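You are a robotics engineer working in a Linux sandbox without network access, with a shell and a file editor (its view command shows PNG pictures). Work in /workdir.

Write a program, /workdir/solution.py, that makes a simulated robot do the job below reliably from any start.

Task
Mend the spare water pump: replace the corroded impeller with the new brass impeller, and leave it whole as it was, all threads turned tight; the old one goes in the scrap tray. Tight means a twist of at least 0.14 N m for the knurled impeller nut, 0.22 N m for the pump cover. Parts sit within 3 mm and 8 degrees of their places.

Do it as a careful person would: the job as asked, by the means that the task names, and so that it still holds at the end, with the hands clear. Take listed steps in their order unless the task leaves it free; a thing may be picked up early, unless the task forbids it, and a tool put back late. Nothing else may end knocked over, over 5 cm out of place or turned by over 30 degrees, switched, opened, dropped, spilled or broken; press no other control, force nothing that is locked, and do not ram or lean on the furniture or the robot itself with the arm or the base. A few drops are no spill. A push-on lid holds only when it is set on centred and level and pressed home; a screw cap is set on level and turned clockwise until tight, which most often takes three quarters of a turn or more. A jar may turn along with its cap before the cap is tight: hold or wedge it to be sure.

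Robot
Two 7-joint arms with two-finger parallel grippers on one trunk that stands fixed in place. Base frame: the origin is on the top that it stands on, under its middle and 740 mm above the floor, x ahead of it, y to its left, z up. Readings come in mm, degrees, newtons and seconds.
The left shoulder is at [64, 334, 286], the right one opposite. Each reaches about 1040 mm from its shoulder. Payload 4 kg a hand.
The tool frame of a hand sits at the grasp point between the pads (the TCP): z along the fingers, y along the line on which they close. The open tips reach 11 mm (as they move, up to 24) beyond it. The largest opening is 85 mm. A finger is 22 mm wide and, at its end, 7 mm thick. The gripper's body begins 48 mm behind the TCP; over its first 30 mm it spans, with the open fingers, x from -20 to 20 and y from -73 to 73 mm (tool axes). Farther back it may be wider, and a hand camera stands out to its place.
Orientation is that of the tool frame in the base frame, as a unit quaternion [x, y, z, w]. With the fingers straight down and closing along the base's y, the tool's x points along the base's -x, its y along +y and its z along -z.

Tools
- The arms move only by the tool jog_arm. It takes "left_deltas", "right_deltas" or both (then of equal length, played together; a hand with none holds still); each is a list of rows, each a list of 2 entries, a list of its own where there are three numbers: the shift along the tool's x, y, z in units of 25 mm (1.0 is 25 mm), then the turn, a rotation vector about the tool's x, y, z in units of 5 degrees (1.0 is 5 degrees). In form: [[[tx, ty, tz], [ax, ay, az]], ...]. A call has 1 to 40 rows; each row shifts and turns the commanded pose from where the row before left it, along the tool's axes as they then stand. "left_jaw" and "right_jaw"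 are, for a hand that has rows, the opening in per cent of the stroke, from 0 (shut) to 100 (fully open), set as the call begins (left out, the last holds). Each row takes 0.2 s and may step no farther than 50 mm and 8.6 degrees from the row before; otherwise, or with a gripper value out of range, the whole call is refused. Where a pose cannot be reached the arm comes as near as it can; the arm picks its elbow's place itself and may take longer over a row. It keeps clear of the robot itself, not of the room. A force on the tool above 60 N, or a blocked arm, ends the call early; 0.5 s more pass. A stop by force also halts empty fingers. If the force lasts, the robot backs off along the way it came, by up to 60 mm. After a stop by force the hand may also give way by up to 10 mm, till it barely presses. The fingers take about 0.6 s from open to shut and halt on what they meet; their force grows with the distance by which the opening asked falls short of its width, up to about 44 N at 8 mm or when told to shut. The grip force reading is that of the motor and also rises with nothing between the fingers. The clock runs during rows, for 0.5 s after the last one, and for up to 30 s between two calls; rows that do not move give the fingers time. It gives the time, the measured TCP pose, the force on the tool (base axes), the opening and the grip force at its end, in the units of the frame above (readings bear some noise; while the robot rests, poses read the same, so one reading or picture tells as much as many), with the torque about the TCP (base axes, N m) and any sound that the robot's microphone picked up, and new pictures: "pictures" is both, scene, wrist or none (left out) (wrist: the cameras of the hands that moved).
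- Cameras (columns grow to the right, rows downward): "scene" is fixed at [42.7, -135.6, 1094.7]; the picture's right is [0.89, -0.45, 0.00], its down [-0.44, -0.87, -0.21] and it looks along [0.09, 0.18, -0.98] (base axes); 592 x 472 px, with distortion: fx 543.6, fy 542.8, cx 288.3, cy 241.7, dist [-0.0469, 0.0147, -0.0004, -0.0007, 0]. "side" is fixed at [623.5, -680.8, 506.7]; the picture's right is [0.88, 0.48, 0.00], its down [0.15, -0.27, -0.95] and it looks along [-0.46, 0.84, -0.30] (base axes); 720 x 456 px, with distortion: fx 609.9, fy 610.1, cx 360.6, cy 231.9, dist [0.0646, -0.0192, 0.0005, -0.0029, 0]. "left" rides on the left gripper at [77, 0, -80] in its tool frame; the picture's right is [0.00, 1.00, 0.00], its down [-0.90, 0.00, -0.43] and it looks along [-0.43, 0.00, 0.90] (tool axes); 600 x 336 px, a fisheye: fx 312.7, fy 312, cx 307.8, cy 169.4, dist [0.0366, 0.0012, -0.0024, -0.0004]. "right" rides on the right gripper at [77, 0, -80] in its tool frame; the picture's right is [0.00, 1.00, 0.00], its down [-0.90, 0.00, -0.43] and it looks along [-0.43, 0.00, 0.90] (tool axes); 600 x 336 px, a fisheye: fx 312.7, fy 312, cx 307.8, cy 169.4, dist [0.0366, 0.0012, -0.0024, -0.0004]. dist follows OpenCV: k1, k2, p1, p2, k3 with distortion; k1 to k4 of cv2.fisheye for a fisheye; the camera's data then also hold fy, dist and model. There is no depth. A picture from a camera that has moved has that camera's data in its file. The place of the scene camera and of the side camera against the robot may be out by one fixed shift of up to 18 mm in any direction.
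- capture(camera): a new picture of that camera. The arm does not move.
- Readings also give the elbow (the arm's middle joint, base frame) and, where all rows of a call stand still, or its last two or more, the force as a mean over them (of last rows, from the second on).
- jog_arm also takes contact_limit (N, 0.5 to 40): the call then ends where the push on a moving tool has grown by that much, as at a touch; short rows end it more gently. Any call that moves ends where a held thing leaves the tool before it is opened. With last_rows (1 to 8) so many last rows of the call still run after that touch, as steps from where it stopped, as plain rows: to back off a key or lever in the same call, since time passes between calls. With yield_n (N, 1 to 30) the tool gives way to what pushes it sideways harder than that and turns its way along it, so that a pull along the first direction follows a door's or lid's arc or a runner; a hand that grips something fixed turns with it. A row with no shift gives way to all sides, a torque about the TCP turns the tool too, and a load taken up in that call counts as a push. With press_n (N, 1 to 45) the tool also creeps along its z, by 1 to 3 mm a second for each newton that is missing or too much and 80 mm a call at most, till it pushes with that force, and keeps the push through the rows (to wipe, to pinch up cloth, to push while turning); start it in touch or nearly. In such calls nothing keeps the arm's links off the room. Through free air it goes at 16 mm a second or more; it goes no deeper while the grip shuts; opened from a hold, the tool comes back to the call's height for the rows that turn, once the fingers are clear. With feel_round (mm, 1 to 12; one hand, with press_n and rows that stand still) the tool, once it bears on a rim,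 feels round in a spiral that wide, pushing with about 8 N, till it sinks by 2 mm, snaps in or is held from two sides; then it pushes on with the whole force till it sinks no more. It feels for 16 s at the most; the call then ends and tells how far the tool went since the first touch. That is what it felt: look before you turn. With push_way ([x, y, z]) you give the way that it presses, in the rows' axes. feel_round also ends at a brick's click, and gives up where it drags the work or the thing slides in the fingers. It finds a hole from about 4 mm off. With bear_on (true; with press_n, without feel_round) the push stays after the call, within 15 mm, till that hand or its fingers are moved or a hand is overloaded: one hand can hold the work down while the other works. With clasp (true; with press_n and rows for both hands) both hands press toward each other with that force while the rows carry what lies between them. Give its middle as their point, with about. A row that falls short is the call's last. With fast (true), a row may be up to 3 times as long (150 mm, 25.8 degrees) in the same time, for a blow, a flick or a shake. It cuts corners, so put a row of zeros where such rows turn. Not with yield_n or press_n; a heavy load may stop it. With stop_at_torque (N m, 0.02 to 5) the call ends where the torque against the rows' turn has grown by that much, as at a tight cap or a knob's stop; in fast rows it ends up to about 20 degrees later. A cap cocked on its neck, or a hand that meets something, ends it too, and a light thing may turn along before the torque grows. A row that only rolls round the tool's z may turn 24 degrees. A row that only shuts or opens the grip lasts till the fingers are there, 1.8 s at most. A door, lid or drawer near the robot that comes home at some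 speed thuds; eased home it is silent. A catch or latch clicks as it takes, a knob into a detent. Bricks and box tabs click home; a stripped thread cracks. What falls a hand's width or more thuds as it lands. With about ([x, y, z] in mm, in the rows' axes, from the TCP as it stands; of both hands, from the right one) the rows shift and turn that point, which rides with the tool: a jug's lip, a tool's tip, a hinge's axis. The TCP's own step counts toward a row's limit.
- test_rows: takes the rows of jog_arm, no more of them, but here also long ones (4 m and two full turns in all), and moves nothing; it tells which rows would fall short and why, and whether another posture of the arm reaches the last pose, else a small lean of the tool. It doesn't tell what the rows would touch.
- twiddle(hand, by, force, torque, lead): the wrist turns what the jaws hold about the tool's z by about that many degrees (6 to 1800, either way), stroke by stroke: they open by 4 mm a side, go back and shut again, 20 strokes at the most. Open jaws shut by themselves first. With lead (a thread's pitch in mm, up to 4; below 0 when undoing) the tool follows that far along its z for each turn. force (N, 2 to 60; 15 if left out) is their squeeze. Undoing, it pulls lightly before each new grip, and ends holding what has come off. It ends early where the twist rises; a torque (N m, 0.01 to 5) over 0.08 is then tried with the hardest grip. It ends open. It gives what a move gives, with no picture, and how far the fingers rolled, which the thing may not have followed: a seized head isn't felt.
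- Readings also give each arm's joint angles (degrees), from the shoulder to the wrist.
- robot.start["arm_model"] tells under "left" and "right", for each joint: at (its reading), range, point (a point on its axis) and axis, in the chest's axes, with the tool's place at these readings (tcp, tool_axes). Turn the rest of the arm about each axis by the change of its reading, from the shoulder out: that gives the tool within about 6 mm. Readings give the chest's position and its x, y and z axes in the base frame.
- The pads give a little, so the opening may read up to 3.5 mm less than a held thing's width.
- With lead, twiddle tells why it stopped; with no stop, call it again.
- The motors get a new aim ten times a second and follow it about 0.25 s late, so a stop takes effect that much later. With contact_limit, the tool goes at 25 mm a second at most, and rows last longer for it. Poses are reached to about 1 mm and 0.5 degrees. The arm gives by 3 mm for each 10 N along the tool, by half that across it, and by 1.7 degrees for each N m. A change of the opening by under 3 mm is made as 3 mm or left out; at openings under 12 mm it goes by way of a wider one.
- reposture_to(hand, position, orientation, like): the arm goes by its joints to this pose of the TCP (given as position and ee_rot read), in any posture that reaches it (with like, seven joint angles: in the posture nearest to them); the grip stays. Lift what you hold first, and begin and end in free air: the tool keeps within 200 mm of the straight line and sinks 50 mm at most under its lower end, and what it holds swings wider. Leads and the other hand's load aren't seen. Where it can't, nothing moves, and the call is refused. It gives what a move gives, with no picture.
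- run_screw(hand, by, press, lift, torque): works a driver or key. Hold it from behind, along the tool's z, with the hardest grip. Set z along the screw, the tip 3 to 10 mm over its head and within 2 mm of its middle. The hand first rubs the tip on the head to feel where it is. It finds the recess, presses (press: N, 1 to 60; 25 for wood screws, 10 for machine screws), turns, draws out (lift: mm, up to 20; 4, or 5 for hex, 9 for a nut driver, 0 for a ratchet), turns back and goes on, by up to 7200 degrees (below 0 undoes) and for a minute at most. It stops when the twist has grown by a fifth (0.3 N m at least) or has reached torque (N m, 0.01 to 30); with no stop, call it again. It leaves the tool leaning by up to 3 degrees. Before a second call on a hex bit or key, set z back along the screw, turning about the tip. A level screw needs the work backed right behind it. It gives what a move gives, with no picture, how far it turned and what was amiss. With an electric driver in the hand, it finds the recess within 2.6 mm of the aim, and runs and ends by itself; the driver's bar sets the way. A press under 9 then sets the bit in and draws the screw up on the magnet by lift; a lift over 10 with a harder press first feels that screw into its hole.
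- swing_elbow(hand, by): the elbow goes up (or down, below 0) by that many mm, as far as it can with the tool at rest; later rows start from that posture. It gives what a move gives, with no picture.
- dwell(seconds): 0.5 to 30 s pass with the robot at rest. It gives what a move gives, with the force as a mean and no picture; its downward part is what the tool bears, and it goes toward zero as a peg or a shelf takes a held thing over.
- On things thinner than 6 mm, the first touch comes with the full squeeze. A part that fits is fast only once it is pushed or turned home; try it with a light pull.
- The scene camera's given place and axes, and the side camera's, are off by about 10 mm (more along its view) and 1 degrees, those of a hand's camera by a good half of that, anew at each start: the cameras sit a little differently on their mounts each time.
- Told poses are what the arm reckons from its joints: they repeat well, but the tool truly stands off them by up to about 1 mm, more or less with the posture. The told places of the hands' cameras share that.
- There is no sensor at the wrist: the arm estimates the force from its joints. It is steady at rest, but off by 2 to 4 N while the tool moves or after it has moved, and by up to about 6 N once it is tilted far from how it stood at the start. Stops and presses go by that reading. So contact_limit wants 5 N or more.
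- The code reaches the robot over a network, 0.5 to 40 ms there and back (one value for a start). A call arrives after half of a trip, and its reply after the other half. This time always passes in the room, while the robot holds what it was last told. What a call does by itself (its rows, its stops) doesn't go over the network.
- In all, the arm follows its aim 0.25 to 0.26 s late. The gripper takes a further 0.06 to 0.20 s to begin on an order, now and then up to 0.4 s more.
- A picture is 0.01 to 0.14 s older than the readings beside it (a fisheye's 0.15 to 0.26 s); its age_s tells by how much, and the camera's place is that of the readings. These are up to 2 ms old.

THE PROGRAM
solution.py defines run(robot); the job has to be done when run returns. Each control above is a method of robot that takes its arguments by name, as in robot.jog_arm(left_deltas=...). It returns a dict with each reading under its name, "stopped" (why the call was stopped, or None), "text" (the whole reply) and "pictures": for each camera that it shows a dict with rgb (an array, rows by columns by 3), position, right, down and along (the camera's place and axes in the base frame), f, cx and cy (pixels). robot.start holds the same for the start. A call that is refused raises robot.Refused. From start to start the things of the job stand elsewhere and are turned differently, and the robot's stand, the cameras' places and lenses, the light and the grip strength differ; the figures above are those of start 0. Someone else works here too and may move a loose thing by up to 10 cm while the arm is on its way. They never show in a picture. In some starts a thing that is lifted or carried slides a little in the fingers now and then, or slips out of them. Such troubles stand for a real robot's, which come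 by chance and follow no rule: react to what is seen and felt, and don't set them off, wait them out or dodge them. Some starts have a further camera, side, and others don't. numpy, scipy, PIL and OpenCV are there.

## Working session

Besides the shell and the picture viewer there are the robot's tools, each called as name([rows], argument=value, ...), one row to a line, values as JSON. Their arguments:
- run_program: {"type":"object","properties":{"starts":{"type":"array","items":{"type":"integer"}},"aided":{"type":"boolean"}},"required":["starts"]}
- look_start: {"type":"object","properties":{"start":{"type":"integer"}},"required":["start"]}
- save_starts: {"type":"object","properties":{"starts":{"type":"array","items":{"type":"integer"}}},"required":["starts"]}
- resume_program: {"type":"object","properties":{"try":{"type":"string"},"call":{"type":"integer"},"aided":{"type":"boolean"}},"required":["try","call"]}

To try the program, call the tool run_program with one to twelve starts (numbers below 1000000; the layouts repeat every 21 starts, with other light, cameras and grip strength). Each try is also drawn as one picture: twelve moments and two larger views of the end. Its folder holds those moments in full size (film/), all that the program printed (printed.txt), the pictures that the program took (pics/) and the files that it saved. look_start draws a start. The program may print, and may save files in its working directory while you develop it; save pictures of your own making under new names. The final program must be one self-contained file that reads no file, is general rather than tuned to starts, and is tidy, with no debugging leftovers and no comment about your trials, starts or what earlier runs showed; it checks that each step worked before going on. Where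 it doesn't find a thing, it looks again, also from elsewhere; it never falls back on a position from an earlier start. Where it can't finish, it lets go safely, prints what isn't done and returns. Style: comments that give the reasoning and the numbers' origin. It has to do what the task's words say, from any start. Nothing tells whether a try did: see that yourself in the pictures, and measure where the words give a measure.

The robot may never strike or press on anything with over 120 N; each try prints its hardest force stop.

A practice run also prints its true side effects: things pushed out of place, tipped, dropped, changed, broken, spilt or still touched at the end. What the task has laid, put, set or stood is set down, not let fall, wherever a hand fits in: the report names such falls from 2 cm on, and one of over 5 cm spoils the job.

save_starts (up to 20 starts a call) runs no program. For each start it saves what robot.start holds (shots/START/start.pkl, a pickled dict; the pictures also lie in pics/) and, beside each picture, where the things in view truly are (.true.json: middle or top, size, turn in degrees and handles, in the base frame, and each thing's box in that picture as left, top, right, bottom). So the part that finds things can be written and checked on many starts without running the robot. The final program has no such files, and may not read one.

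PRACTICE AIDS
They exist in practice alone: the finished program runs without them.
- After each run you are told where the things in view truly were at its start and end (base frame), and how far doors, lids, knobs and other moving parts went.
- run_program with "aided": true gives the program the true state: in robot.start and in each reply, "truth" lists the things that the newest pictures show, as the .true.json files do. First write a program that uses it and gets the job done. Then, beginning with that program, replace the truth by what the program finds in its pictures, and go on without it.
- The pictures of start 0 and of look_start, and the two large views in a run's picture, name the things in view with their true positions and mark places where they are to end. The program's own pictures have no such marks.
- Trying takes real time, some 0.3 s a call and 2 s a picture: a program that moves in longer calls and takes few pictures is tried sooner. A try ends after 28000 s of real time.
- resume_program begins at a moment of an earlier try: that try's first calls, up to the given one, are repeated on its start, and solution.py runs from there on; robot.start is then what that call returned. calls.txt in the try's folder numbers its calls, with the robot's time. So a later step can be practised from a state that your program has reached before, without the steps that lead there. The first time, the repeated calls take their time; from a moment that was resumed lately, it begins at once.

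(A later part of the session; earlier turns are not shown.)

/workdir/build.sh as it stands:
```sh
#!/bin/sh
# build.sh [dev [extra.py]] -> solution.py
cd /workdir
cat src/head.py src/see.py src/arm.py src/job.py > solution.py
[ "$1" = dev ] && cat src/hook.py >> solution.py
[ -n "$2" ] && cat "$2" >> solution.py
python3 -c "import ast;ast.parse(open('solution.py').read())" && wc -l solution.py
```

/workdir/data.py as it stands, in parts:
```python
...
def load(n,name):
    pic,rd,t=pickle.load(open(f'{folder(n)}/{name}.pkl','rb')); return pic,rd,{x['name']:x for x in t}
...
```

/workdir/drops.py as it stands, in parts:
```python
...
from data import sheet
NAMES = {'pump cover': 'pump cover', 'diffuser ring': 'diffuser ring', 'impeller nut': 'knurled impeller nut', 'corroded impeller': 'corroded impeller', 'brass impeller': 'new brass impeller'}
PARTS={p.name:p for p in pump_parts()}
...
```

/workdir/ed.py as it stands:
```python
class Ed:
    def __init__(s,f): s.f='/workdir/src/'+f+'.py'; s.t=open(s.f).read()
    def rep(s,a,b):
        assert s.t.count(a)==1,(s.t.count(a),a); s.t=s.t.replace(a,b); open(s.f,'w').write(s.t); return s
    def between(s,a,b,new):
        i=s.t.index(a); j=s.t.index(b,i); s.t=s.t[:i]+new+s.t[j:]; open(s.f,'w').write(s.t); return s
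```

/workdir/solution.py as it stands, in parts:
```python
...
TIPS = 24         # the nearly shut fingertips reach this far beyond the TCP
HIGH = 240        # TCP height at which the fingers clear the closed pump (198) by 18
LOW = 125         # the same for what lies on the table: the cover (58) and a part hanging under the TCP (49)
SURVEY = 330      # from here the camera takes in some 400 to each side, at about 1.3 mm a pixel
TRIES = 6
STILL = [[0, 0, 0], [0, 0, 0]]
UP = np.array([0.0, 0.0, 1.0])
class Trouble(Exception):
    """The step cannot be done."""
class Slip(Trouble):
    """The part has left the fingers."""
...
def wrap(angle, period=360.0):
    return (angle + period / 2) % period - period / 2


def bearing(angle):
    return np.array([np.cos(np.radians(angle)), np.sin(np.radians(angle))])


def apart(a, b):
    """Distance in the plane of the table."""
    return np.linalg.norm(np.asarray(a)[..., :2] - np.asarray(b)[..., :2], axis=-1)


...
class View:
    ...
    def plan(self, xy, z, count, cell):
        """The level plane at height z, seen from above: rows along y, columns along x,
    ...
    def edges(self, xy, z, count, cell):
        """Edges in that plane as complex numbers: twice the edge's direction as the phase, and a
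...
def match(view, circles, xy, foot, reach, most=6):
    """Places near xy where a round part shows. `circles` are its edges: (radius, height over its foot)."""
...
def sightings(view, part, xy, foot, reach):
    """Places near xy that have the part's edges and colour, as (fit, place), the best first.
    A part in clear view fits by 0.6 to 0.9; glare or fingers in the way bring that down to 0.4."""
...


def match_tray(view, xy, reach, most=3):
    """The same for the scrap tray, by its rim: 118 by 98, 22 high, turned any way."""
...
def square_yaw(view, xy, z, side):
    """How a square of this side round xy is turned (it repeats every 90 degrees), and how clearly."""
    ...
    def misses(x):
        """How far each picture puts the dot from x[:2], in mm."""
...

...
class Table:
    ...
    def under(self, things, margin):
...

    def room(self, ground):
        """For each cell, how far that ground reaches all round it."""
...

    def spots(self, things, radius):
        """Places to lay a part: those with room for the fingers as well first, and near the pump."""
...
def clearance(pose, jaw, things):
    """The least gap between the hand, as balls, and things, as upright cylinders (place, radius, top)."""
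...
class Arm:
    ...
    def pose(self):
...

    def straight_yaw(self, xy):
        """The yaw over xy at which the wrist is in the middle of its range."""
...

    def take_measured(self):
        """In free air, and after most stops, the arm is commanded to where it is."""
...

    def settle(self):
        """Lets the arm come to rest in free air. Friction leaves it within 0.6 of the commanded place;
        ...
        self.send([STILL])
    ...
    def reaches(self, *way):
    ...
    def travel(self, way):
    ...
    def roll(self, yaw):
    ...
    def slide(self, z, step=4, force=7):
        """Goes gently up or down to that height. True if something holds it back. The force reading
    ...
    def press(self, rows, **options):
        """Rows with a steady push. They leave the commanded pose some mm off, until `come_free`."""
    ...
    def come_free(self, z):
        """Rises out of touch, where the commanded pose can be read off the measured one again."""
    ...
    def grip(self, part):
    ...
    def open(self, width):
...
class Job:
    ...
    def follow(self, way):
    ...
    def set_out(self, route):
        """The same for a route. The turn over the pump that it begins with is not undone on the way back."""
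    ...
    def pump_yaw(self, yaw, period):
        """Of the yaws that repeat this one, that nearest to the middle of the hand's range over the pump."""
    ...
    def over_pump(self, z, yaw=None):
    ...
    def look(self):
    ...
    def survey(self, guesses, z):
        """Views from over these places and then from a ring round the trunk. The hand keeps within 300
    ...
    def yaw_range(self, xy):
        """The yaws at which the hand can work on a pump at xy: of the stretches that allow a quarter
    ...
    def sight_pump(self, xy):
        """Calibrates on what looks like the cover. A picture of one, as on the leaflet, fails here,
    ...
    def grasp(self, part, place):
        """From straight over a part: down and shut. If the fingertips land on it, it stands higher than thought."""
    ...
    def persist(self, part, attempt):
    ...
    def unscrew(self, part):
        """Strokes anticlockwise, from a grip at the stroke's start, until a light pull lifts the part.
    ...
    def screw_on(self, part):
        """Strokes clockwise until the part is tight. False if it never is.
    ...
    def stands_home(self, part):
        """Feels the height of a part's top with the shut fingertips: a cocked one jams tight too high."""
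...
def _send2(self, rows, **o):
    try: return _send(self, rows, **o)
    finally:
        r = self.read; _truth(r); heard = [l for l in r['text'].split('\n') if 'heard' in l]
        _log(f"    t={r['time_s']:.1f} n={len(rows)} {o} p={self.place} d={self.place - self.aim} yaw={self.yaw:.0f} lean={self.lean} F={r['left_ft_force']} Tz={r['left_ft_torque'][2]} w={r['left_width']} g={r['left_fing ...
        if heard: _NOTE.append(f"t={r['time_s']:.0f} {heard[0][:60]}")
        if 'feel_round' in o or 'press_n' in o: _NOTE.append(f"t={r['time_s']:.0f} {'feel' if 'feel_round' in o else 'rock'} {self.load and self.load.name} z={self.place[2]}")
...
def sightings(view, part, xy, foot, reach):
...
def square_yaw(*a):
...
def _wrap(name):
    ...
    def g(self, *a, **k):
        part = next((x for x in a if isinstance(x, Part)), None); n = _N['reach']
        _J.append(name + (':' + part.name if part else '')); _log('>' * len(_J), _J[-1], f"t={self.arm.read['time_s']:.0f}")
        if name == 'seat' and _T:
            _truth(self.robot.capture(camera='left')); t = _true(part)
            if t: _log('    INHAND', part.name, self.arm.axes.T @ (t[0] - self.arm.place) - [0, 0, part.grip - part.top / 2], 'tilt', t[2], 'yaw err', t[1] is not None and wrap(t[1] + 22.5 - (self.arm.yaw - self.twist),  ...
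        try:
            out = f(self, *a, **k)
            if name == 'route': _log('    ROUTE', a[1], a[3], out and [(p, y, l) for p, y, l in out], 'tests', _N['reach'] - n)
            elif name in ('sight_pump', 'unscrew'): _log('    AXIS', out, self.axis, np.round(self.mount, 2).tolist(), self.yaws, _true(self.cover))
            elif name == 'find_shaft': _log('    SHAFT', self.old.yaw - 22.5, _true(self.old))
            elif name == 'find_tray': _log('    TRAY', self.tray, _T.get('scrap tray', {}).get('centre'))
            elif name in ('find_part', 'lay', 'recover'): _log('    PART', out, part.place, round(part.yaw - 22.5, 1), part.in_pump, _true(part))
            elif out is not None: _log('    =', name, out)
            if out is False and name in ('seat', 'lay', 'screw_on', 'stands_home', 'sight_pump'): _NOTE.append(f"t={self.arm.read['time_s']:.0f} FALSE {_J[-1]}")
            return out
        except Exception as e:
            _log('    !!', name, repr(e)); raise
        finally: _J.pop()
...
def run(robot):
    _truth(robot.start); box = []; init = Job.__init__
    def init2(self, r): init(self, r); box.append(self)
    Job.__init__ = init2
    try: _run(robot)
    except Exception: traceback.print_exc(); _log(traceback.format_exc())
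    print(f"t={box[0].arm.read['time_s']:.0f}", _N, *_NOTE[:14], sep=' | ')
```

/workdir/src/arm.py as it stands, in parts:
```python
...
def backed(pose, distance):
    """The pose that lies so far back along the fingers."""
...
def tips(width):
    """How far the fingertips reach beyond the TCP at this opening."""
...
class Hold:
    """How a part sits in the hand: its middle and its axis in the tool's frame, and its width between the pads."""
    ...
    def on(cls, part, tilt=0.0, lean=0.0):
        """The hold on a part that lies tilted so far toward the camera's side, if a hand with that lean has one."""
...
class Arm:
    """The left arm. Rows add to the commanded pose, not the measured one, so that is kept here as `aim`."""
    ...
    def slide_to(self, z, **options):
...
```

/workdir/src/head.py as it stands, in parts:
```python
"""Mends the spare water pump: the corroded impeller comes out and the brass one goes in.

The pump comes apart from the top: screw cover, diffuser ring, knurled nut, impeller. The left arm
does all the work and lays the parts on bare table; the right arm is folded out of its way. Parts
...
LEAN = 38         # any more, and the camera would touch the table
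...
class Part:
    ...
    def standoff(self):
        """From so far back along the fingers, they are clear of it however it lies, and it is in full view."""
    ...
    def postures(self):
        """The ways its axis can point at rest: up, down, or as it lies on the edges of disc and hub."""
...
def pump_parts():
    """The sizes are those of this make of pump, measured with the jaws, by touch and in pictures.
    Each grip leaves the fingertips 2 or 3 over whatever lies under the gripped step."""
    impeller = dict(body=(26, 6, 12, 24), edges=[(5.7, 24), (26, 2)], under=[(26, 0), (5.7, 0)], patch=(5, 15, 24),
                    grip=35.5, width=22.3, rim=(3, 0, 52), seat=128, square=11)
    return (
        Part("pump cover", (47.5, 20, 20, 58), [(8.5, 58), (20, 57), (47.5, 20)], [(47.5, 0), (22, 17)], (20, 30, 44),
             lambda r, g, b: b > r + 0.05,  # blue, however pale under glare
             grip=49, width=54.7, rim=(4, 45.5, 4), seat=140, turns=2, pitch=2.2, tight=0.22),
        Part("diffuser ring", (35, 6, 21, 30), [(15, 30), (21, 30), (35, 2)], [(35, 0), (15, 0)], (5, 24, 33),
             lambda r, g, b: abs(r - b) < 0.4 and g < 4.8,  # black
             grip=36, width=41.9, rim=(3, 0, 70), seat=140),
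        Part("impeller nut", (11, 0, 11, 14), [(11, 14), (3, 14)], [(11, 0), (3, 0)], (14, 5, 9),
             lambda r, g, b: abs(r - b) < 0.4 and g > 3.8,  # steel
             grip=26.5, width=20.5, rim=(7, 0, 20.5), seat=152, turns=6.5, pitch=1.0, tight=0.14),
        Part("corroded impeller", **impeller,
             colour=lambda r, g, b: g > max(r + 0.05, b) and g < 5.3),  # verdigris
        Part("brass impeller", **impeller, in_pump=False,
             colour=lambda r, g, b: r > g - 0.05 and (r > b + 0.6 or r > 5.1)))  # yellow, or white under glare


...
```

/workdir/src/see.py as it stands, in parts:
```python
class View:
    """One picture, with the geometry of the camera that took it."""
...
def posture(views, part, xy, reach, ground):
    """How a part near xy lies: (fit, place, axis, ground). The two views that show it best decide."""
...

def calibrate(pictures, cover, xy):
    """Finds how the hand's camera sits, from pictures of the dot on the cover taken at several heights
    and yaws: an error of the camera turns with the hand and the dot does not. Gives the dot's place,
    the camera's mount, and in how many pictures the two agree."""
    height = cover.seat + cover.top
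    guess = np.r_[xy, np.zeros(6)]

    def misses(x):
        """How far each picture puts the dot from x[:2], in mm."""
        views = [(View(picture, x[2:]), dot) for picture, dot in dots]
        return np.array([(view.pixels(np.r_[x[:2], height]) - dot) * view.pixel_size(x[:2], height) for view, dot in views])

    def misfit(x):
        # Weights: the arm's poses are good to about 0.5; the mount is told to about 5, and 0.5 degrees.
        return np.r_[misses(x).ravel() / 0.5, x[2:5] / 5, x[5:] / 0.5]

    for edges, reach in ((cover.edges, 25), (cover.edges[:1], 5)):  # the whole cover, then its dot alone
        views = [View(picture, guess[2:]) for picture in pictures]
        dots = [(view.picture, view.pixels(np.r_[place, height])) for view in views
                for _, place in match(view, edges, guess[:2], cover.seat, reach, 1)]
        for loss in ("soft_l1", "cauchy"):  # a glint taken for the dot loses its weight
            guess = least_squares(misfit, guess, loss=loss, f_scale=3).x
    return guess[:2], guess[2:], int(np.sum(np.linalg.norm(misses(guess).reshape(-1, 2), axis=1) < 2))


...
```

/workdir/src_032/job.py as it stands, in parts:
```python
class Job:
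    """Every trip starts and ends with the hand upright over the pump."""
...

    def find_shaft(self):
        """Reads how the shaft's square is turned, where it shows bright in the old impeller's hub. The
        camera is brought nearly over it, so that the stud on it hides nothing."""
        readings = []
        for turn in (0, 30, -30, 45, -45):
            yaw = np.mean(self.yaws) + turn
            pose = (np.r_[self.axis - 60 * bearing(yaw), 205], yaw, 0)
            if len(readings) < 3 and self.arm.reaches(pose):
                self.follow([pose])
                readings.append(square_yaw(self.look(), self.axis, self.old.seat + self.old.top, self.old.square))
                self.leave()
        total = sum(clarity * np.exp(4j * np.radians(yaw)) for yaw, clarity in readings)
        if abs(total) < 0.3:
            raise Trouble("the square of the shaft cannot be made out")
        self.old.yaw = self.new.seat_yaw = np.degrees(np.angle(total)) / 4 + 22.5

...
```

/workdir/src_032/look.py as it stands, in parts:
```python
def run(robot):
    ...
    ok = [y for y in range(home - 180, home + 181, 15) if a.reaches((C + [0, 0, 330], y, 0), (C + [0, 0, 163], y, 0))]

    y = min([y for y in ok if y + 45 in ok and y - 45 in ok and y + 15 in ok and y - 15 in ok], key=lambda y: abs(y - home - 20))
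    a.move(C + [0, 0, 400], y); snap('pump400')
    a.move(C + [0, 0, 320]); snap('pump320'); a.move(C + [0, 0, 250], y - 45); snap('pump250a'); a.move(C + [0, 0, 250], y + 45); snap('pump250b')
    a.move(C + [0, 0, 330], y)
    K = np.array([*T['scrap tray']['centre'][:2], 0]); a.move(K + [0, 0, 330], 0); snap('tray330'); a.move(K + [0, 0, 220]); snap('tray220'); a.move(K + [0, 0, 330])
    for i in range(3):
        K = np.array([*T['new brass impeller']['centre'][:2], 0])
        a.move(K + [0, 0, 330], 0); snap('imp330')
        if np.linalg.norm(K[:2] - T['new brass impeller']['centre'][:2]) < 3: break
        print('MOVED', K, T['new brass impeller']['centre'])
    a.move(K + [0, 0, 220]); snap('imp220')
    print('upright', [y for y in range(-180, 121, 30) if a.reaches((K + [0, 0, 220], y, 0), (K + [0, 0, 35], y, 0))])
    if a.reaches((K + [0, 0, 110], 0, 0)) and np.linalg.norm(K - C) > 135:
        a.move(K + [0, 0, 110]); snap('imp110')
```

```bash
cd /workdir && python3 - <<'E'
from ed import Ed
s=Ed('see')
s.between('''    def add(self, view):''','''    def under(self''','''    def read(self, view):
        """What a view shows well, and what of that is bare: it has the hue of most of the wood near the pump, and no edges."""
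        colour, seen = view.plan(self.middle, 0, self.COUNT, self.CELL)
        seen &= apart(self.places, view.place) < 1.2 * view.place[2]  # a flat glance sees under things
        r, g, b = cv2.split(cv2.GaussianBlur(colour, (0, 0), 1.2))
        red, green, light = r - b, g - (r + b) / 2, (r + g + b) / 3
        wood = seen & (red > 0.28) & (apart(self.places, self.middle) < 260)
        if wood.sum() < 300:
            return seen, np.zeros_like(seen)
        even = np.hypot(cv2.Sobel(light, -1, 1, 0), cv2.Sobel(light, -1, 0, 1)) / 8 < 0.07
        alike = (np.abs(red - np.median(red[wood])) < 0.17) & (np.abs(green - np.median(green[wood])) < 0.05)
        return seen, seen & even & alike

    def add(self, view):
        self.bare |= self.read(view)[1]

    def covered(self, view):
        """The middles of the squares of 40 by 40 in which a view shows anything but bare table."""
        seen, bare = self.read(view)
        squares = ndimage.uniform_filter((seen & ~bare).astype(float), 16)[::16, ::16]
        return self.places[::16, ::16][squares > 0.08]

    def cell(self, places):
        steps = np.round((np.asarray(places)[..., :2] - self.middle) / self.CELL) + self.COUNT
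        return tuple(np.clip(steps, 0, 2 * self.COUNT).astype(int).T[::-1])

''')
s.rep('''        room = self.room(ndimage.binary_opening(self.bare, iterations=3) | self.under(things, 30))

        return lambda xy: room[self.cell(xy)] > 30''','''        room = self.room(ndimage.binary_opening(self.bare, iterations=3) | self.under(things, 30))
        return lambda places: np.all(room[self.cell(places)] > 30)''')

j=Ed('job')
j.rep('''        self.way = []           # the poses that led away from the pump
''','''        self.way = []           # the poses that led away from the pump
        self.twist = 0          # by how much the hand's yaw is past that of the part it holds
        self.misses = []        # poses at which the part of this step was looked for or gripped in vain
''')
j.between('    def set_out(self','    def pump_yaw(','''    def set_out(self, route):
        """Changes over to a route, where the two part. The turn over the pump that a route begins with
        is not undone on the way back."""
        shared = sum(one is other for one, other in zip(self.way, route))
        self.leave(max(shared - 1, 0))
        self.way = route
        self.arm.travel(route[shared:] if shared else [(route[0][0], self.arm.yaw, 0), *route])

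    def leave(self, until=0):
        """Goes back the way it came, from the leg of it that the hand is on."""
        if self.way:
            places = np.array([place for place, _, _ in self.way])
            off = np.linalg.norm(places - self.arm.place, axis=1)
            detours = off[:-1] + off[1:] - np.linalg.norm(np.diff(places, axis=0), axis=1)
            leg = max(np.argmax(detours < detours.min() + 1), until)
            self.arm.travel(self.way[until:leg + 1][::-1])
            self.way = []

    def things(self, but=None):
        """What stands on the table, as upright cylinders: the pump's body, the ring that its terminal
        box and outlet stand in, its head, the tray, and the parts."""
        things = [(self.axis, 53, 0, 150), (self.axis, 76, 58, 150), (self.axis, 48, 150, 198), (self.tray, 60, 0, 22)]
        things += [(part.place, part.radius, 0, part.ground + (2 * part.radius if part.on_side else part.top))
                   for part in self.parts if not part.in_pump and part is not but]
        return [thing for thing in things if thing[0] is not None]

    def route(self, choices, xy, ground, chosen=False):
        """A way from over the pump to the standoff from a part that rests at xy, for the best of these
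        (hold, yaw, lean), and that hold. None if there is none. Where the place was `chosen`, not given,
        all of the hand has to be over known ground, and it has to get at the part again."""
        arm, part = self.arm, choices[0][0].part
        known = self.table.known(self.things())
        things = [thing for thing in self.things(but=part)  # all but what it lies in or on
                  if not (thing[0] is self.tray and apart(xy, self.tray) < 55 or thing[0] is self.axis and ground > 100)]

        def balls(hold, way):
            poses = [tuple(a + (b - a) * share for a, b in zip(*leg)) for leg in zip(way, way[1:]) for share in np.linspace(0, 1, 7)]
            return np.concatenate([hold.balls(pose)[:None if arm.load else -1] for pose in poses])

        ends = []
        for hold, yaw, lean in choices:
            rest = hold.pose(xy, ground, yaw, lean)
            low = backed(rest, max((LOW - rest[0][2]) / np.cos(np.radians(lean)), part.standoff + 10))
            # A part that is still tipped after this is next taken with the opposite lean.
            again = hold.pose(xy, ground, yaw, -lean * (abs(hold.slant + lean) > 65) if chosen else lean)
            gap = clearance(balls(hold, [low, rest, again]), things)
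            sure = all(known(hold.balls(pose)[-3:-1]) for pose in (rest, again))
            # A part that slips from a height fares badly, so the crossing is kept short: as much of
            # the turn as can be is made over the pump's middle, where it would only drop back.
            start = np.clip(yaw, *self.yaws)
            cost = abs(yaw - start) / 3 + abs(start - arm.yaw) / 15 - min(gap, 20) - 15 * sure
            cost += 40 * sum(apart(place, rest[0]) < 30 and abs(wrap(yaw - tried, 180)) < 20 for place, tried, _ in self.misses)
            if gap > 2 and (sure or not chosen):
                ends.append((cost, hold, start, low, backed(rest, part.standoff), [backed(rest, -5), again]))
        ends.sort(key=lambda end: end[0])

        for _, hold, _, low, near, tests in ends if self.way else []:  # on the table already: stay low
            level = balls(hold, [self.way[-2], low])
            if clearance(level, things) > 2 and known(level) and arm.reaches(self.way[-2], low, *tests):
                return self.way[:-1] + [low, near], hold
        # The right forearm overhangs a part of the table. The hand gets under it from a place beside it.
        sides = [xy + radius * bearing(angle) for radius in (120, 180) for angle in range(0, 360, 30) if not chosen]
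        for side in [None, *sorted(filter(known, sides), key=lambda side: apart(side, self.axis) + apart(side, xy))]:
            for _, hold, start, low, near, tests in ends:
                hub, top = np.r_[self.axis, hold.carry], max(hold.carry, low[0][2])
                places = [np.r_[low[0][:2], top]] if side is None else [np.r_[side, top], np.r_[side, low[0][2]]]
                way = [(hub, start, 0), *[(place, *low[1:]) for place in places], low]
                back = self.way[::-1] or [(hub, arm.yaw, 0)]
                if clearance(balls(hold, way[1:]), things) > 2 and arm.reaches(*back, *way, *tests):
                    return way + [near], hold
        return None

''')
j.between('    def survey(self','    def yaw_range(','''    def survey(self, stops, z):
        """Views from over these (place, yaw). The hand keeps within 300 of the trunk, where the room is
        free at this height, and turns so that it gets there."""
        for xy, yaw in stops:
            for turn in (0, 45, -45, 90, -90):
                way = [(np.r_[self.arm.aim[:2], z], self.arm.yaw, 0), (np.r_[xy * min(1, 300 / apart(xy, (0, 0))), z], yaw + turn, 0)]
                if self.arm.reaches(*way):
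                    self.follow(way)
                    yield self.look()
                    self.leave()
                    break

    def tour(self, guesses):
        """Views from over these places, and then from all round the pump."""
        ring = [(self.axis + 150 * bearing(60 * count), self.yaws[count % 2]) for count in range(6)]
        ring.sort(key=lambda stop: apart(stop[0], guesses[0]) if guesses else 0)
        stops = [(xy + share * (self.axis - xy), self.arm.yaw) for xy in guesses for share in (0, 0.5)]
        return self.survey(stops + ring, SURVEY)

    def search(self, name, find, guesses):
        """Looks from one place after another until `find` sees the thing clearly, or takes the best of
        all. Gives its place and the view of it."""
        best = (0.5, None, None)
        for view in self.tour(guesses):
            best = max([best] + [(fit, xy, view) for fit, xy in find(view)], key=lambda one: one[0])
            if best[0] > 0.68:  # other things on the table fit by up to 0.64
                break
        self.leave()
        if best[1] is None:
            raise Trouble(f"the {name} is nowhere to be seen")
        return best[1:]

    def note(self, part, view, xy, axis, ground):
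        """Takes down how a part lies. If it stands upright, its round edges give its place more finely."""
        if part is self.nut and axis @ part.axis < 0:  # it looks the same from both ends
            axis = -axis
        part.place, part.axis, part.ground = xy, axis, ground
        if part.on_side:
            part.yaw = np.degrees(np.arctan2(axis[1], axis[0]))
        elif axis[2] > 0 or part is self.nut:
            for _, part.place in match(view, part.edges, xy, ground, 5, 1):
                if part.square:  # the hub is an octagon with its corners on the square's axes
                    part.yaw = square_yaw(view, part.place, ground + part.top, part.square)[0] + 22.5

    def spot(self, part):
        """Looks at a part from its standoff. False if it is not there."""
        view = self.look()
        fit, *lie = posture([view], part, part.place, 35, part.ground)
        if fit > 0.4:
            self.note(part, view, *lie)
        return fit > 0.4

    def find_part(self, part):
        """Finds a part that has slipped or been moved, however it now lies."""
        taken = self.table.under([thing for thing in self.things(but=part) if thing[1] != 76 and thing[0] is not self.tray], 0)

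        def ground(xy):  # the tray's floor is 4 high, the pump's board 14
            return 4 * (apart(xy, self.tray) < 55) + 14 * (apart(xy, self.axis) < 85)

        def merit(lead):
            fit, xy, _, _ = lead
            near = apart(xy, self.tray) < 60 or apart(xy, self.axis) < 120
            doubt = 0 if self.table.bare[self.table.cell(xy)] else 0.1 if near else 0.25
            doubt += 0.1 * sum(apart(place, xy) < 30 for place, _, _ in self.misses)
            return fit - doubt - 0.0003 * apart(xy, part.place) - taken[self.table.cell(xy)]

        views, leads, best = [], [], None
        for view in self.tour([part.place]):
            views.append(view)
            leads += [posture([view], part, xy, 20, ground(xy)) for xy in self.table.covered(view) if apart(xy, self.axis) < 350]
            leads = sorted(leads, key=merit)[-8:]
            best = max((posture(views, part, xy, 10, ground(xy)) for _, xy, _, _ in leads), key=merit, default=None)
            if len(views) > 1 and best and merit(best) > 0.65:
                break
        self.leave()
        if not best or merit(best) < 0.3:
            raise Trouble(f"the {part.name} is nowhere to be seen")
        self.note(part, min(views, key=lambda view: apart(view.place, best[1])), *best[1:])

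    def find_impeller(self):
        def find(view):
            return [(fit, xy) for fit, xy in sightings(view, self.new, self.axis, 0, 400) if apart(xy, self.axis) > 70]
        xy, view = self.search(self.new.name, find, [xy for _, xy in find(self.scene)[:1]])
        self.note(self.new, view, xy, UP, 0)

    def find_tray(self):
        def find(view):
            return [(fit, xy) for fit, xy in match_tray(view, self.axis, 350) if apart(xy, self.axis) > 110]
        guesses = [xy for _, xy in find(self.scene)[:1]] if self.tray is None else [self.tray]
        self.tray, _ = self.search("scrap tray", find, guesses)

    def find_pump(self):
        """Looks where the scene camera has the cover, and then from a ring round the trunk."""
        cover = self.cover
        places = [xy for _, xy in sightings(self.scene, cover, (0, 0), cover.seat, 330)[:2]]
        places += [220 * bearing(angle) for angle in (-20, -60, 20, -100, -140)]
        for view in self.survey([(xy, self.arm.yaw) for xy in places], 400):
            for _, xy in sightings(view, cover, self.arm.aim[:2], cover.seat, 200)[:2]:
                if self.sight_pump(xy):
                    return
        raise Trouble("the pump is nowhere to be seen")

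''')
j.between('    def grasp(self','    def persist(','''    def grasp(self, hold, depth):
        """Goes so far along the fingers, and shuts them. If their tips land, the part stands higher than thought."""
        arm, part = self.arm, hold.part
        if arm.slide(depth):
            arm.travel([backed(arm.pose, 2)])
        arm.grip(hold)
        part.yaw += wrap(arm.yaw - part.yaw, 45)  # the pads turn it until they lie on its flats
        self.twist = arm.yaw - part.yaw

    def route_to(self, part):
        """A route for taking a part as it lies, from as nearly over its top as the hand gets."""
        step, choices = 180 if part.on_side else 45, []
        middle = part.yaw + step * round((self.arm.straight_yaw(part.place) - part.yaw) / step)
        for yaw in middle + np.arange(-180, 181, step):
            tilt = np.degrees(np.arctan2(part.axis[:2] @ bearing(yaw), part.axis[2]))
            choices += [(Hold.on(part, tilt, lean), yaw, lean) for lean in (0, 20, -20, LEAN, -LEAN)]
        choices = [choice for choice in choices if choice[0]]
        routes = (self.route([choice for choice in choices if abs(choice[0].slant) == slant], part.place, part.ground)
                  for slant in sorted({abs(hold.slant) for hold, _, _ in choices}))
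        return next(filter(None, routes), None)

    def pick(self, part):
        """Takes a part from where it lies. It is looked at from close by first, since it may have been moved."""
        arm = self.arm
        for _ in range(TRIES):
            way, hold = self.route_to(part) or (None, None)
            seen, place, axis = False, part.place, part.axis
            if way:
                arm.open(hold.jaw)
                self.set_out(way)
                seen = self.spot(part)
                turn = wrap(part.yaw - arm.yaw, 45)
                if seen and apart(part.place, place) < 8 and part.axis @ axis > 0.95 and abs(turn) < 8 + 8 * part.on_side:
                    arm.travel([backed(hold.pose(part.place, part.ground, arm.yaw + turn, arm.lean), part.standoff)])
                    self.grasp(hold, part.standoff)
                    return
                self.leave()
            if not seen:
                self.misses.append((place, arm.yaw, 0))
                self.find_part(part)
        raise Trouble(f"the hand cannot get at the {part.name}")

    def lay(self, xy, ground, lean, chosen=False):
        """Sets the held part down there. False, and the part kept, if there is no way or something is under it."""
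        arm, hold, part = self.arm, self.arm.load, self.arm.load.part
        middle = arm.yaw + 45 * round((arm.straight_yaw(xy) - arm.yaw) / 45)
        way, _ = self.route([(hold, yaw, lean) for yaw in middle + np.arange(-180, 181, 45)], xy, ground, chosen) or (None, None)
        if not way:
            return False
        self.set_out(way)
        if not arm.slide(part.standoff + 12):
            raise Slip(f"the {part.name} is not in the fingers")
        landed = np.linalg.norm(arm.place - way[-1][0]) > part.standoff - 18  # it may have slid in the fingers
        if landed:
            arm.open(hold.jaw)
            part.place, part.ground, part.yaw = (arm.place + arm.axes @ hold.middle)[:2], ground, arm.yaw - self.twist
            part.axis = max(part.postures(), key=lambda axis: axis @ arm.axes @ hold.axis)
        arm.travel(way[-1:])
        if landed:
            seen = self.spot(part)
            self.leave()
            if not seen:
                self.find_part(part)
        return landed

    def best_leans(self):
        """The lean that brings the held part nearest to upright; else none."""
        return dict.fromkeys([int(np.clip(-self.arm.load.slant, -LEAN, LEAN)), 0])

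    def lay_aside(self):
        """Lays the held part on bare table. Taken with a lean to one side and laid with a lean to the
        other, it is turned by 76: from its head onto its side, or from there so far that it falls upright."""
        part = self.arm.load.part
        for lean in self.best_leans():
            for xy in islice(self.table.spots(self.things(but=part), part.radius, self.arm.place), 25):
                if self.lay(xy, 0, lean, chosen=True):
                    return
        raise Trouble(f"there is no room to lay the {part.name}")

    def take_out(self, part):
        """Takes a part off the pump, unscrewing it if need be."""
        arm, hold = self.arm, Hold.on(part)
        arm.open(hold.jaw)
        self.over_pump(HIGH, self.yaws[0] if part.turns else self.pump_yaw(part.yaw, 45))
        arm.settle()
        foot = part.seat + part.loose * part.turns * part.pitch
        self.over_pump(foot + part.top + tips(0) + 12)
        self.grasp(hold, arm.aim[2] - foot - part.grip)
        if part.turns:
            self.unscrew(part)
        elif part is self.diffuser:
            part.seat_yaw = part.yaw
        if arm.slide_to(hold.carry - 12, step=5):
            raise Trouble(f"the {part.name} is stuck on the pump")
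        part.in_pump, part.place = False, self.axis

    def take(self, part):
        if part.in_pump:
            self.take_out(part)
        else:
            self.pick(part)

    def recover(self, part):
        """After a slip or a missed grip: where is the part now?"""
        arm = self.arm
        arm.take_measured()
        self.misses += [] if arm.load else [arm.pose]
        arm.open(max((arm.load or Hold.on(part)).jaw, arm.read["left_width"]))
        part.place, part.axis, part.in_pump = arm.place[:2], UP, False
        self.leave()
        self.over_pump(HIGH)
        if apart(part.place, self.axis) < 50:  # it may have dropped back, if not all the way
            self.over_pump(HIGH, np.mean(self.yaws))
            view = self.look()
            part.in_pump = any(sightings(view, part, self.axis, part.seat + rise, 8) for rise in (0, 10, 20))
        if not part.in_pump:
            self.find_part(part)

''')
j.rep('''    def persist(self, part, attempt):
''','''    def persist(self, part, attempt):
        self.misses = []
''')
j.rep('''        self.arm.open(part.width + 14)
        self.arm.roll(yaw)
        self.over_pump(part.seat + part.grip + part.pitch * np.clip(turns_off, 0, part.turns))
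        self.arm.grip(part)''','''        hold = Hold.on(part)
        self.arm.open(hold.jaw)
        self.arm.roll(yaw)
        self.over_pump(part.seat + part.grip + part.pitch * np.clip(turns_off, 0, part.turns))
        self.arm.grip(hold)''')
j.rep("if not arm.slide(arm.aim[2] + 8, step=2):","if not arm.slide(-8, step=2):")
j.between('    def stands_home(','    def steps(','''    def stands_home(self, part):
        """Feels the height of a part's top with the shut fingertips: a cocked one jams tight too high."""
        arm, top = self.arm, part.seat + part.top + tips(0)
        arm.open(arm.load.jaw)
        self.over_pump(top + 10)
        arm.open(0)
        home = arm.slide_to(top - 6, step=2) and arm.place[2] < top + 2
        self.over_pump(top + 10)
        return home

    def seat(self, part):
        """Lowers the held part into the pump and lets go. False, and the part kept, if it does not go in."""
        arm, hold = self.arm, self.arm.load
        rest = part.seat + part.turns * part.pitch + part.grip

        def is_in():  # a part that misses stops at least 4 too high
            return arm.place[2] < rest + 2

        self.leave()
        arm.settle()
        self.over_pump(hold.carry - 10, arm.yaw if part.turns else self.pump_yaw(part.seat_yaw + self.twist, 90))
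        arm.slide_to(rest - 7, force=10)
        felt = not is_in()
        if felt:
            arm.press([STILL] * 2, press_n=8, feel_round=4)
        if not is_in() and part.square:  # on the shaft but turned a little: rock it by 10 degrees each way
            arm.press([[[0, 0, 0], [0, 0, 0.4 * way]] for way in [1] * 5 + [-1] * 10 + [1] * 5], press_n=6)
        if part is self.nut and arm.place[2] < rest - 4:  # upside down, it passes over the thread without catching
            hold.axis = -hold.axis
        part.in_pump = is_in() and hold.slant == 0
        if part.in_pump:
            arm.open(hold.jaw)
        if felt:
            arm.come_free(hold.carry)
        if felt or not part.in_pump:
            self.over_pump(hold.carry)
        return part.in_pump

    # ----- the steps

    def put_aside(self, part):
        """Done once the part lies anywhere on the table but in the tray."""
        if part.in_pump or part.ground:
            self.take(part)
            self.lay_aside()
        return not part.ground

    def scrap(self, part):
        self.find_tray()
        self.take(part)
        if not any(self.lay(self.tray, 4, lean) for lean in self.best_leans()):  # the tray's floor is 4 high
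            self.lay_aside()
        self.find_tray()
        return apart(part.place, self.tray) < 40

    def refit(self, part):
        self.take(part)
        if self.arm.load.slant or not self.seat(part):  # a new, straight grip is needed
            self.lay_aside()
            return False
        home = not part.turns or (self.screw_on(part) and self.stands_home(part))
        self.arm.open(Hold.on(part).jaw)
        self.over_pump(HIGH)
        return home

''')
j.rep('lambda: self.find_part(self.new)','self.find_impeller')
j.rep('''            arm.slide(TIPS)
            arm.open(arm.load.width + 14)''','''            arm.slide(arm.aim[2])
            arm.open(arm.load.jaw)''')
j.rep('"""Sets down what is held, straight under the hand, and goes up."""','"""Sets down what is held on whatever is before the fingers, and goes up."""')
Ed('head').rep('from itertools import groupby','from itertools import groupby, islice')
E
./build.sh; python3 -m pyflakes solution.py 2>&1 | head; grep -n "TIPS\|\.foot\|\.carry\|self.lean" solution.py | head -30
```

```text
1221 solution.py
python3.13: No module named pyflakes
503:        self.lean = 0.0
516:        return self.aim.copy(), self.yaw, self.lean
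538:        place, axes, yaw, lean, rows = self.aim, self.aim_axes, self.yaw, self.lean, []
573:        place, self.yaw, self.lean = way[-1]
574:        self.aim, self.aim_axes = np.array(place, float), tool_axes(self.yaw, self.lean)
589:        self.travel([(place, self.yaw if yaw is None else yaw, self.lean if lean is None else lean)])
618:        self.send(self.rows([(np.r_[self.aim[:2], z], self.yaw, self.lean)], 15) + [STILL] * 2)
741:                hub, top = np.r_[self.axis, hold.carry], max(hold.carry, low[0][2])
1026:        if arm.slide_to(hold.carry - 12, step=5):
1134:        self.over_pump(hold.carry - 10, arm.yaw if part.turns else self.pump_yaw(part.seat_yaw + self.twist, 90))
1147:            arm.come_free(hold.carry)
1149:            self.over_pump(hold.carry)
```

```bash
cd /workdir && python3 - <<'E'
from ed import Ed
j=Ed('job')
j.rep('''        self.misses += [] if arm.load else [arm.pose]
        arm.open(max((arm.load or Hold.on(part)).jaw, arm.read["left_width"]))
        part.place, part.axis, part.in_pump = arm.place[:2], UP, False
        self.leave()
        self.over_pump(HIGH)
''','''        if not arm.load:
            self.misses.append(arm.pose)
        arm.open(arm.read["left_width"] + 14)
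        part.place, part.in_pump = arm.place[:2], False
        self.leave()
        self.over_pump(HIGH)
        arm.open(85)
''')
j.rep('''        def ground(xy):  # the tray's floor is 4 high, the pump's board 14
            return 4 * (apart(xy, self.tray) < 55) + 14 * (apart(xy, self.axis) < 85)
''','''        def grounds(xy):  # the tray's floor is 4 high, the pump's board 14; its corners reach out to 102
            return [4] if apart(xy, self.tray) < 55 else [7, 0, 14] if apart(xy, self.axis) < 102 else [0]
''')
j.rep("posture([view], part, xy, 20, ground(xy))","posture([view], part, xy, 20, grounds(xy)[0])")
j.rep("best = max((posture(views, part, xy, 10, ground(xy)) for _, xy, _, _ in leads), key=merit, default=None)",
      "best = max((posture(views, part, xy, 10, ground) for _, xy, _, _ in leads for ground in grounds(xy)), key=merit, default=None)")
j.rep('''            for _, part.place in match(view, part.edges, xy, ground, 5, 1):
                if part.square:  # the hub is an octagon with its corners on the square's axes
                    part.yaw = square_yaw(view, part.place, ground + part.top, part.square)[0] + 22.5
''','''            part.place = next((place for _, place in match(view, part.edges, xy, ground, 5)), xy)
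            if part.square:  # the hub is an octagon with its corners on the square's axes
                part.yaw = square_yaw(view, part.place, ground + part.top, part.square)[0] + 22.5
''')
E
cat > src/hook.py <<'E'


# ======================= DEV HOOK (not in the final program) =======================
import functools, pickle, time, traceback
_L = open('log.txt', 'w'); _T = {}; _N = {'reach': 0, 'look': 0}; _J = []; _NOTE = []; _CHEAT = False
np.set_printoptions(precision=1, suppress=True, linewidth=200)
_NAMES = {'pump cover': 'pump cover', 'diffuser ring': 'diffuser ring', 'impeller nut': 'knurled impeller nut', 'corroded impeller': 'corroded impeller', 'brass impeller': 'new brass impeller'}
def _log(*a): print(*a, file=_L, flush=True)
def _truth(r):
    for t in r.get('truth') or []: _T[t['name']] = t
def _true(part):
    t = _T.get(_NAMES[part.name]); return t and (np.array(t['centre']), t.get('yaw'), t.get('tilt'))
def _belief(p): return f"{p.place} g{p.ground} tilt {np.degrees(np.arccos(p.axis[2])):.0f} yaw {p.yaw:.0f}"
_send = Arm.send
def _send2(self, rows, **o):
    try: return _send(self, rows, **o)
    finally:
        r = self.read; _truth(r); heard = [l for l in r['text'].split('\n') if 'heard' in l]
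        _log(f"    t={r['time_s']:.1f} n={len(rows)} {o} p={self.place} d={self.place - self.aim} yaw={self.yaw:.0f} lean={self.lean} F={r['left_ft_force']} Tz={r['left_ft_torque'][2]} w={r['left_width']} g={r['left_finger_force']}", (r['stopped'] or '')[:150], *heard)
        if heard: _NOTE.append(f"t={r['time_s']:.0f} {heard[0][7:30]}")
        if 'feel_round' in o or 'press_n' in o: _NOTE.append(f"t={r['time_s']:.0f} {'feel' if 'feel_round' in o else 'rock'} {self.load and self.load.part.name[:8]} z={self.place[2]}")
Arm.send = _send2
_reaches = Arm.reaches
def _reaches2(self, *w): _N['reach'] += 1; return _reaches(self, *w)
Arm.reaches = _reaches2
def _look(self):
    self.arm.settle()
    r = self.robot.capture(camera='left'); _truth(r); _N['look'] += 1
    view = View(r['pictures']['left'], self.mount, self.shift)
    state = dict(shift=self.shift, axis=self.axis, tray=self.tray, yaws=self.yaws, t=self.arm.read['time_s'], misses=list(self.misses), truth=dict(_T),
                 parts={p.name: {k: v for k, v in vars(p).items() if k in ('place', 'axis', 'ground', 'yaw', 'in_pump', 'loose', 'seat_yaw')} for p in self.parts})
    pickle.dump((view.picture, self.mount, self.arm.pose, r.get('truth'), list(_J), state), open(f"look{_N['look']:03d}.pkl", 'wb'))
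    _log('    LOOK', _N['look'])
    if self.table: self.table.add(view)
    return view
Job.look = _look
_posture = posture
def posture(views, part, xy, reach, *a):
    out = _posture(views, part, xy, reach, *a)
    if _J and _J[-1].startswith('spot'): _log('    FIT %.2f' % out[0], out[1:])
    return out
def _wrong(part):
    t = _true(part)
    if not t or part.in_pump: return False
    cls = lambda tilt: 0 if tilt < 40 else 1 if tilt < 150 else 0 if part.name == 'impeller nut' else 2
    return apart(part.place, t[0]) > 8 or cls(t[2]) != cls(np.degrees(np.arccos(part.axis[2])))
def _wrap(name):
    f = getattr(Job, name)
    @functools.wraps(f)
    def g(self, *a, **k):
        part = next((x for x in a if isinstance(x, Part)), self.arm.load and self.arm.load.part); n = _N['reach']; t0 = time.process_time()
        _J.append(name + (':' + part.name if part else ''))
        if name != 'route': _log('>' * len(_J), _J[-1], f"t={self.arm.read['time_s']:.0f}")
        try:
            out = f(self, *a, **k)
            if name == 'route': _log('    ROUTE', a[1], 'slant', a[0][0][0].slant, out and (out[1].slant, out[1].width, len(out[0]), out[0][-1]), 'tests', _N['reach'] - n)
            elif name in ('sight_pump', 'unscrew'): _log('    AXIS', out, self.axis, np.round(self.mount, 2).tolist(), self.yaws, _true(self.cover))
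            elif name == 'find_shaft': _log('    SHAFT', self.old.yaw - 22.5, _true(self.old))
            elif name == 'find_tray': _log('    TRAY', self.tray, _T.get('scrap tray', {}).get('centre'))
            elif name in ('find_part', 'spot', 'recover'):
                bad = out is not False and _wrong(part)
                _log('    PART', out, _belief(part), part.in_pump, 'true', _true(part), 'WRONG' * int(bad), f'cpu {time.process_time() - t0:.1f}')
                if bad and name != 'recover': _NOTE.append(f"t={self.arm.read['time_s']:.0f} WRONG {_J[-1][:14]}")
                if bad and _CHEAT and name == 'find_part':
                    t = _true(part); part.place = t[0][:2]; part.ground = 0
            elif out is not None: _log('    =', name, out)
            if out is False and name in ('seat', 'spot', 'screw_on', 'stands_home', 'sight_pump'): _NOTE.append(f"t={self.arm.read['time_s']:.0f} FALSE {_J[-1][:16]}")
            return out
        except Exception as e:
            _log('    !!', name, repr(e)); raise
        finally: _J.pop()
    setattr(Job, name, g)
for _n in 'find_pump sight_pump find_tray find_impeller find_part spot find_shaft route pick lay_aside take_out recover unscrew screw_on stands_home seat put_aside scrap refit let_go'.split(): _wrap(_n)
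_run = run
def run(robot):
    _truth(robot.start); box = []; init = Job.__init__
    def init2(self, r): init(self, r); box.append(self)
    Job.__init__ = init2
    try: _run(robot)
    except Exception: print(traceback.format_exc()[-600:]); _log(traceback.format_exc())
    print(f"t={box[0].arm.read['time_s']:.0f}", _N, *_NOTE[:14], sep=' | ')
E
cat > x_gym.py <<'E'

# ---- experiment: tip parts over on purpose and stand them up again (dev only)
_CHEAT = True
_WHICH = __WHICH__
def _steps(self):
    arm = self.arm
    def take(part, key):
        def route_to(part):
            step, choices = 180 if part.on_side else 45, []
            middle = part.yaw + step * round((arm.straight_yaw(part.place) - part.yaw) / step)
            for yaw in middle + np.arange(-180, 181, step):
                tilt = np.degrees(np.arctan2(part.axis[:2] @ bearing(yaw), part.axis[2]))
                choices += [(Hold.on(part, tilt, lean), yaw, lean) for lean in (0, 20, -20, LEAN, -LEAN)]
            choices = [c for c in choices if c[0]]
            return next(filter(None, (self.route([c for c in choices if c[0].slant == s], part.place, part.ground) for s in sorted({c[0].slant for c in choices}, key=key))), None)
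        self.route_to = route_to
        try: self.pick(part)
        finally: del self.route_to
    def put(part, lean):
        for xy in islice(self.table.spots(self.things(but=part), part.radius, arm.place), 4):
            if self.lay(xy, 0, lean, chosen=False): return
        self.lay_aside()
    def lose(part):
        part.place = part.place + [40, -30]; self.misses = []; self.find_part(part)
    def tip(part):
        if part.axis[2] > 0.9:
            take(part, lambda s: s); put(part, -58 if arm.load.slant < -30 else 0)
        return part.axis[2] < 0.9
    def invert(part):
        if part.on_side:
            take(part, lambda s: -abs(s)); put(part, int(np.clip(wrap(180 - arm.load.slant), -LEAN, LEAN)))
        return not part.on_side
    def right(part):
        if part.axis[2] < 0.9:
            self.take(part); self.lay_aside()
        return part.axis[2] > 0.9
    def gym(part):
        for f in (tip, invert, right):
            _log('GYM', f.__name__, part.name); self.persist(part, f)
            print(part.name[:8], f.__name__, _true(part)[2], end='; ')
            if f is not right: lose(part)
    def go():
        for view in self.tour([]): pass
        for part in (self.new, self.cover, self.diffuser, self.nut, self.old):
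            if part is self.old: self.find_shaft()
            if part is not self.new: self.persist(part, self.put_aside)
            if part.name[:3] in _WHICH: gym(part)
            if part.name[:3] == _WHICH[-1]: break
    return [('fold', self.fold_right_arm), ('pump', self.find_pump), ('tray', self.find_tray), ('brass', self.find_impeller), ('gym', go)]
Job.steps = _steps
E
sed "s/__WHICH__/['bra','pum']/" x_gym.py > /tmp/x.py; ./build.sh dev /tmp/x.py
```

```text
1354 solution.py
```

run_program(starts=[1,2], aided=true)

```text
start 1: the program ran to its end; ended at 663 s after 1460 calls; force stops 0; side effects: none; picture: runs/033_start1/film.png
truly, at the start (base frame, mm): new brass impeller middle [254.0, -56.0, 12.0], turned 65.0 degrees; pump cover middle [150.0, -130.0, 169.0], turned 90.0 degrees; scrap tray top [130.0, 60.0, 4.0], turned 0.0 degrees
truly, at the end (base frame, mm): new brass impeller middle [196.0, -26.0, 12.0], turned -88.0 degrees; diffuser ring middle [150.0, -130.0, 155.0], turned 90.0 degrees; knurled impeller nut middle [150.0, -130.0, 159.0], turned 90.0 degrees; pump cover middle [-110.0, -301.0, 29.0], turned 46.0 degrees; scrap tray top [129.0, 61.0, 4.0], turned 0.0 degrees; leaflet middle [-211.0, -18.0, 133.0], turned 75.0 degrees; scrap tray middle [129.0, 61.0, 11.0], turned 90.0 degrees
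the brass impeller is not in the fingers: looking for it
brass im tip 129; the fingers missed the brass impeller: looking for it
the fingers missed the brass impeller: looking for it
the brass impeller slipped from the fingers: looking for it
brass im invert 0; brass im right 0; Stopped: the arm did not get where it was sent (out of reach). Not done: gym.
The hand could not be cleared: the arm did not get where it was sent (out of reach).
t=663 | {'reach': 1139, 'look': 56} | t=327 thud

start 2: the program ran to its end; ended at 473 s after 690 calls; force stops 0; side effects: none; picture: runs/033_start2/film.png
truly, at the start (base frame, mm): new brass impeller middle [244.0, -289.0, 12.0], turned -33.0 degrees; pump cover middle [20.0, -200.0, 169.0], turned 0.0 degrees; scrap tray top [210.0, -180.0, 4.0], turned -90.0 degrees; leaflet middle [334.0, 123.0, 133.0], turned -18.0 degrees; yoke middle [386.0, -195.0, 19.0], turned 0.0 degrees; small enamel cup middle [490.0, -230.0, 17.0], turned 0.0 degrees; feed auger middle [465.0, -324.0, 24.0], turned 0.0 degrees
truly, at the end (base frame, mm): new brass impeller middle [156.0, -301.0, 16.0], turned 154.0 degrees; pump cover middle [20.0, -200.0, 169.0], turned 0.0 degrees; scrap tray top [210.0, -180.0, 4.0], turned -90.0 degrees; scrap tray middle [210.0, -180.0, 11.0], turned 0.0 degrees; yoke middle [386.0, -195.0, 19.0], turned 0.0 degrees
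the brass impeller is not in the fingers: looking for it
brass im tip 129; Stopped: the brass impeller is nowhere to be seen. Not done: gym.
t=473 | {'reach': 480, 'look': 51}
```

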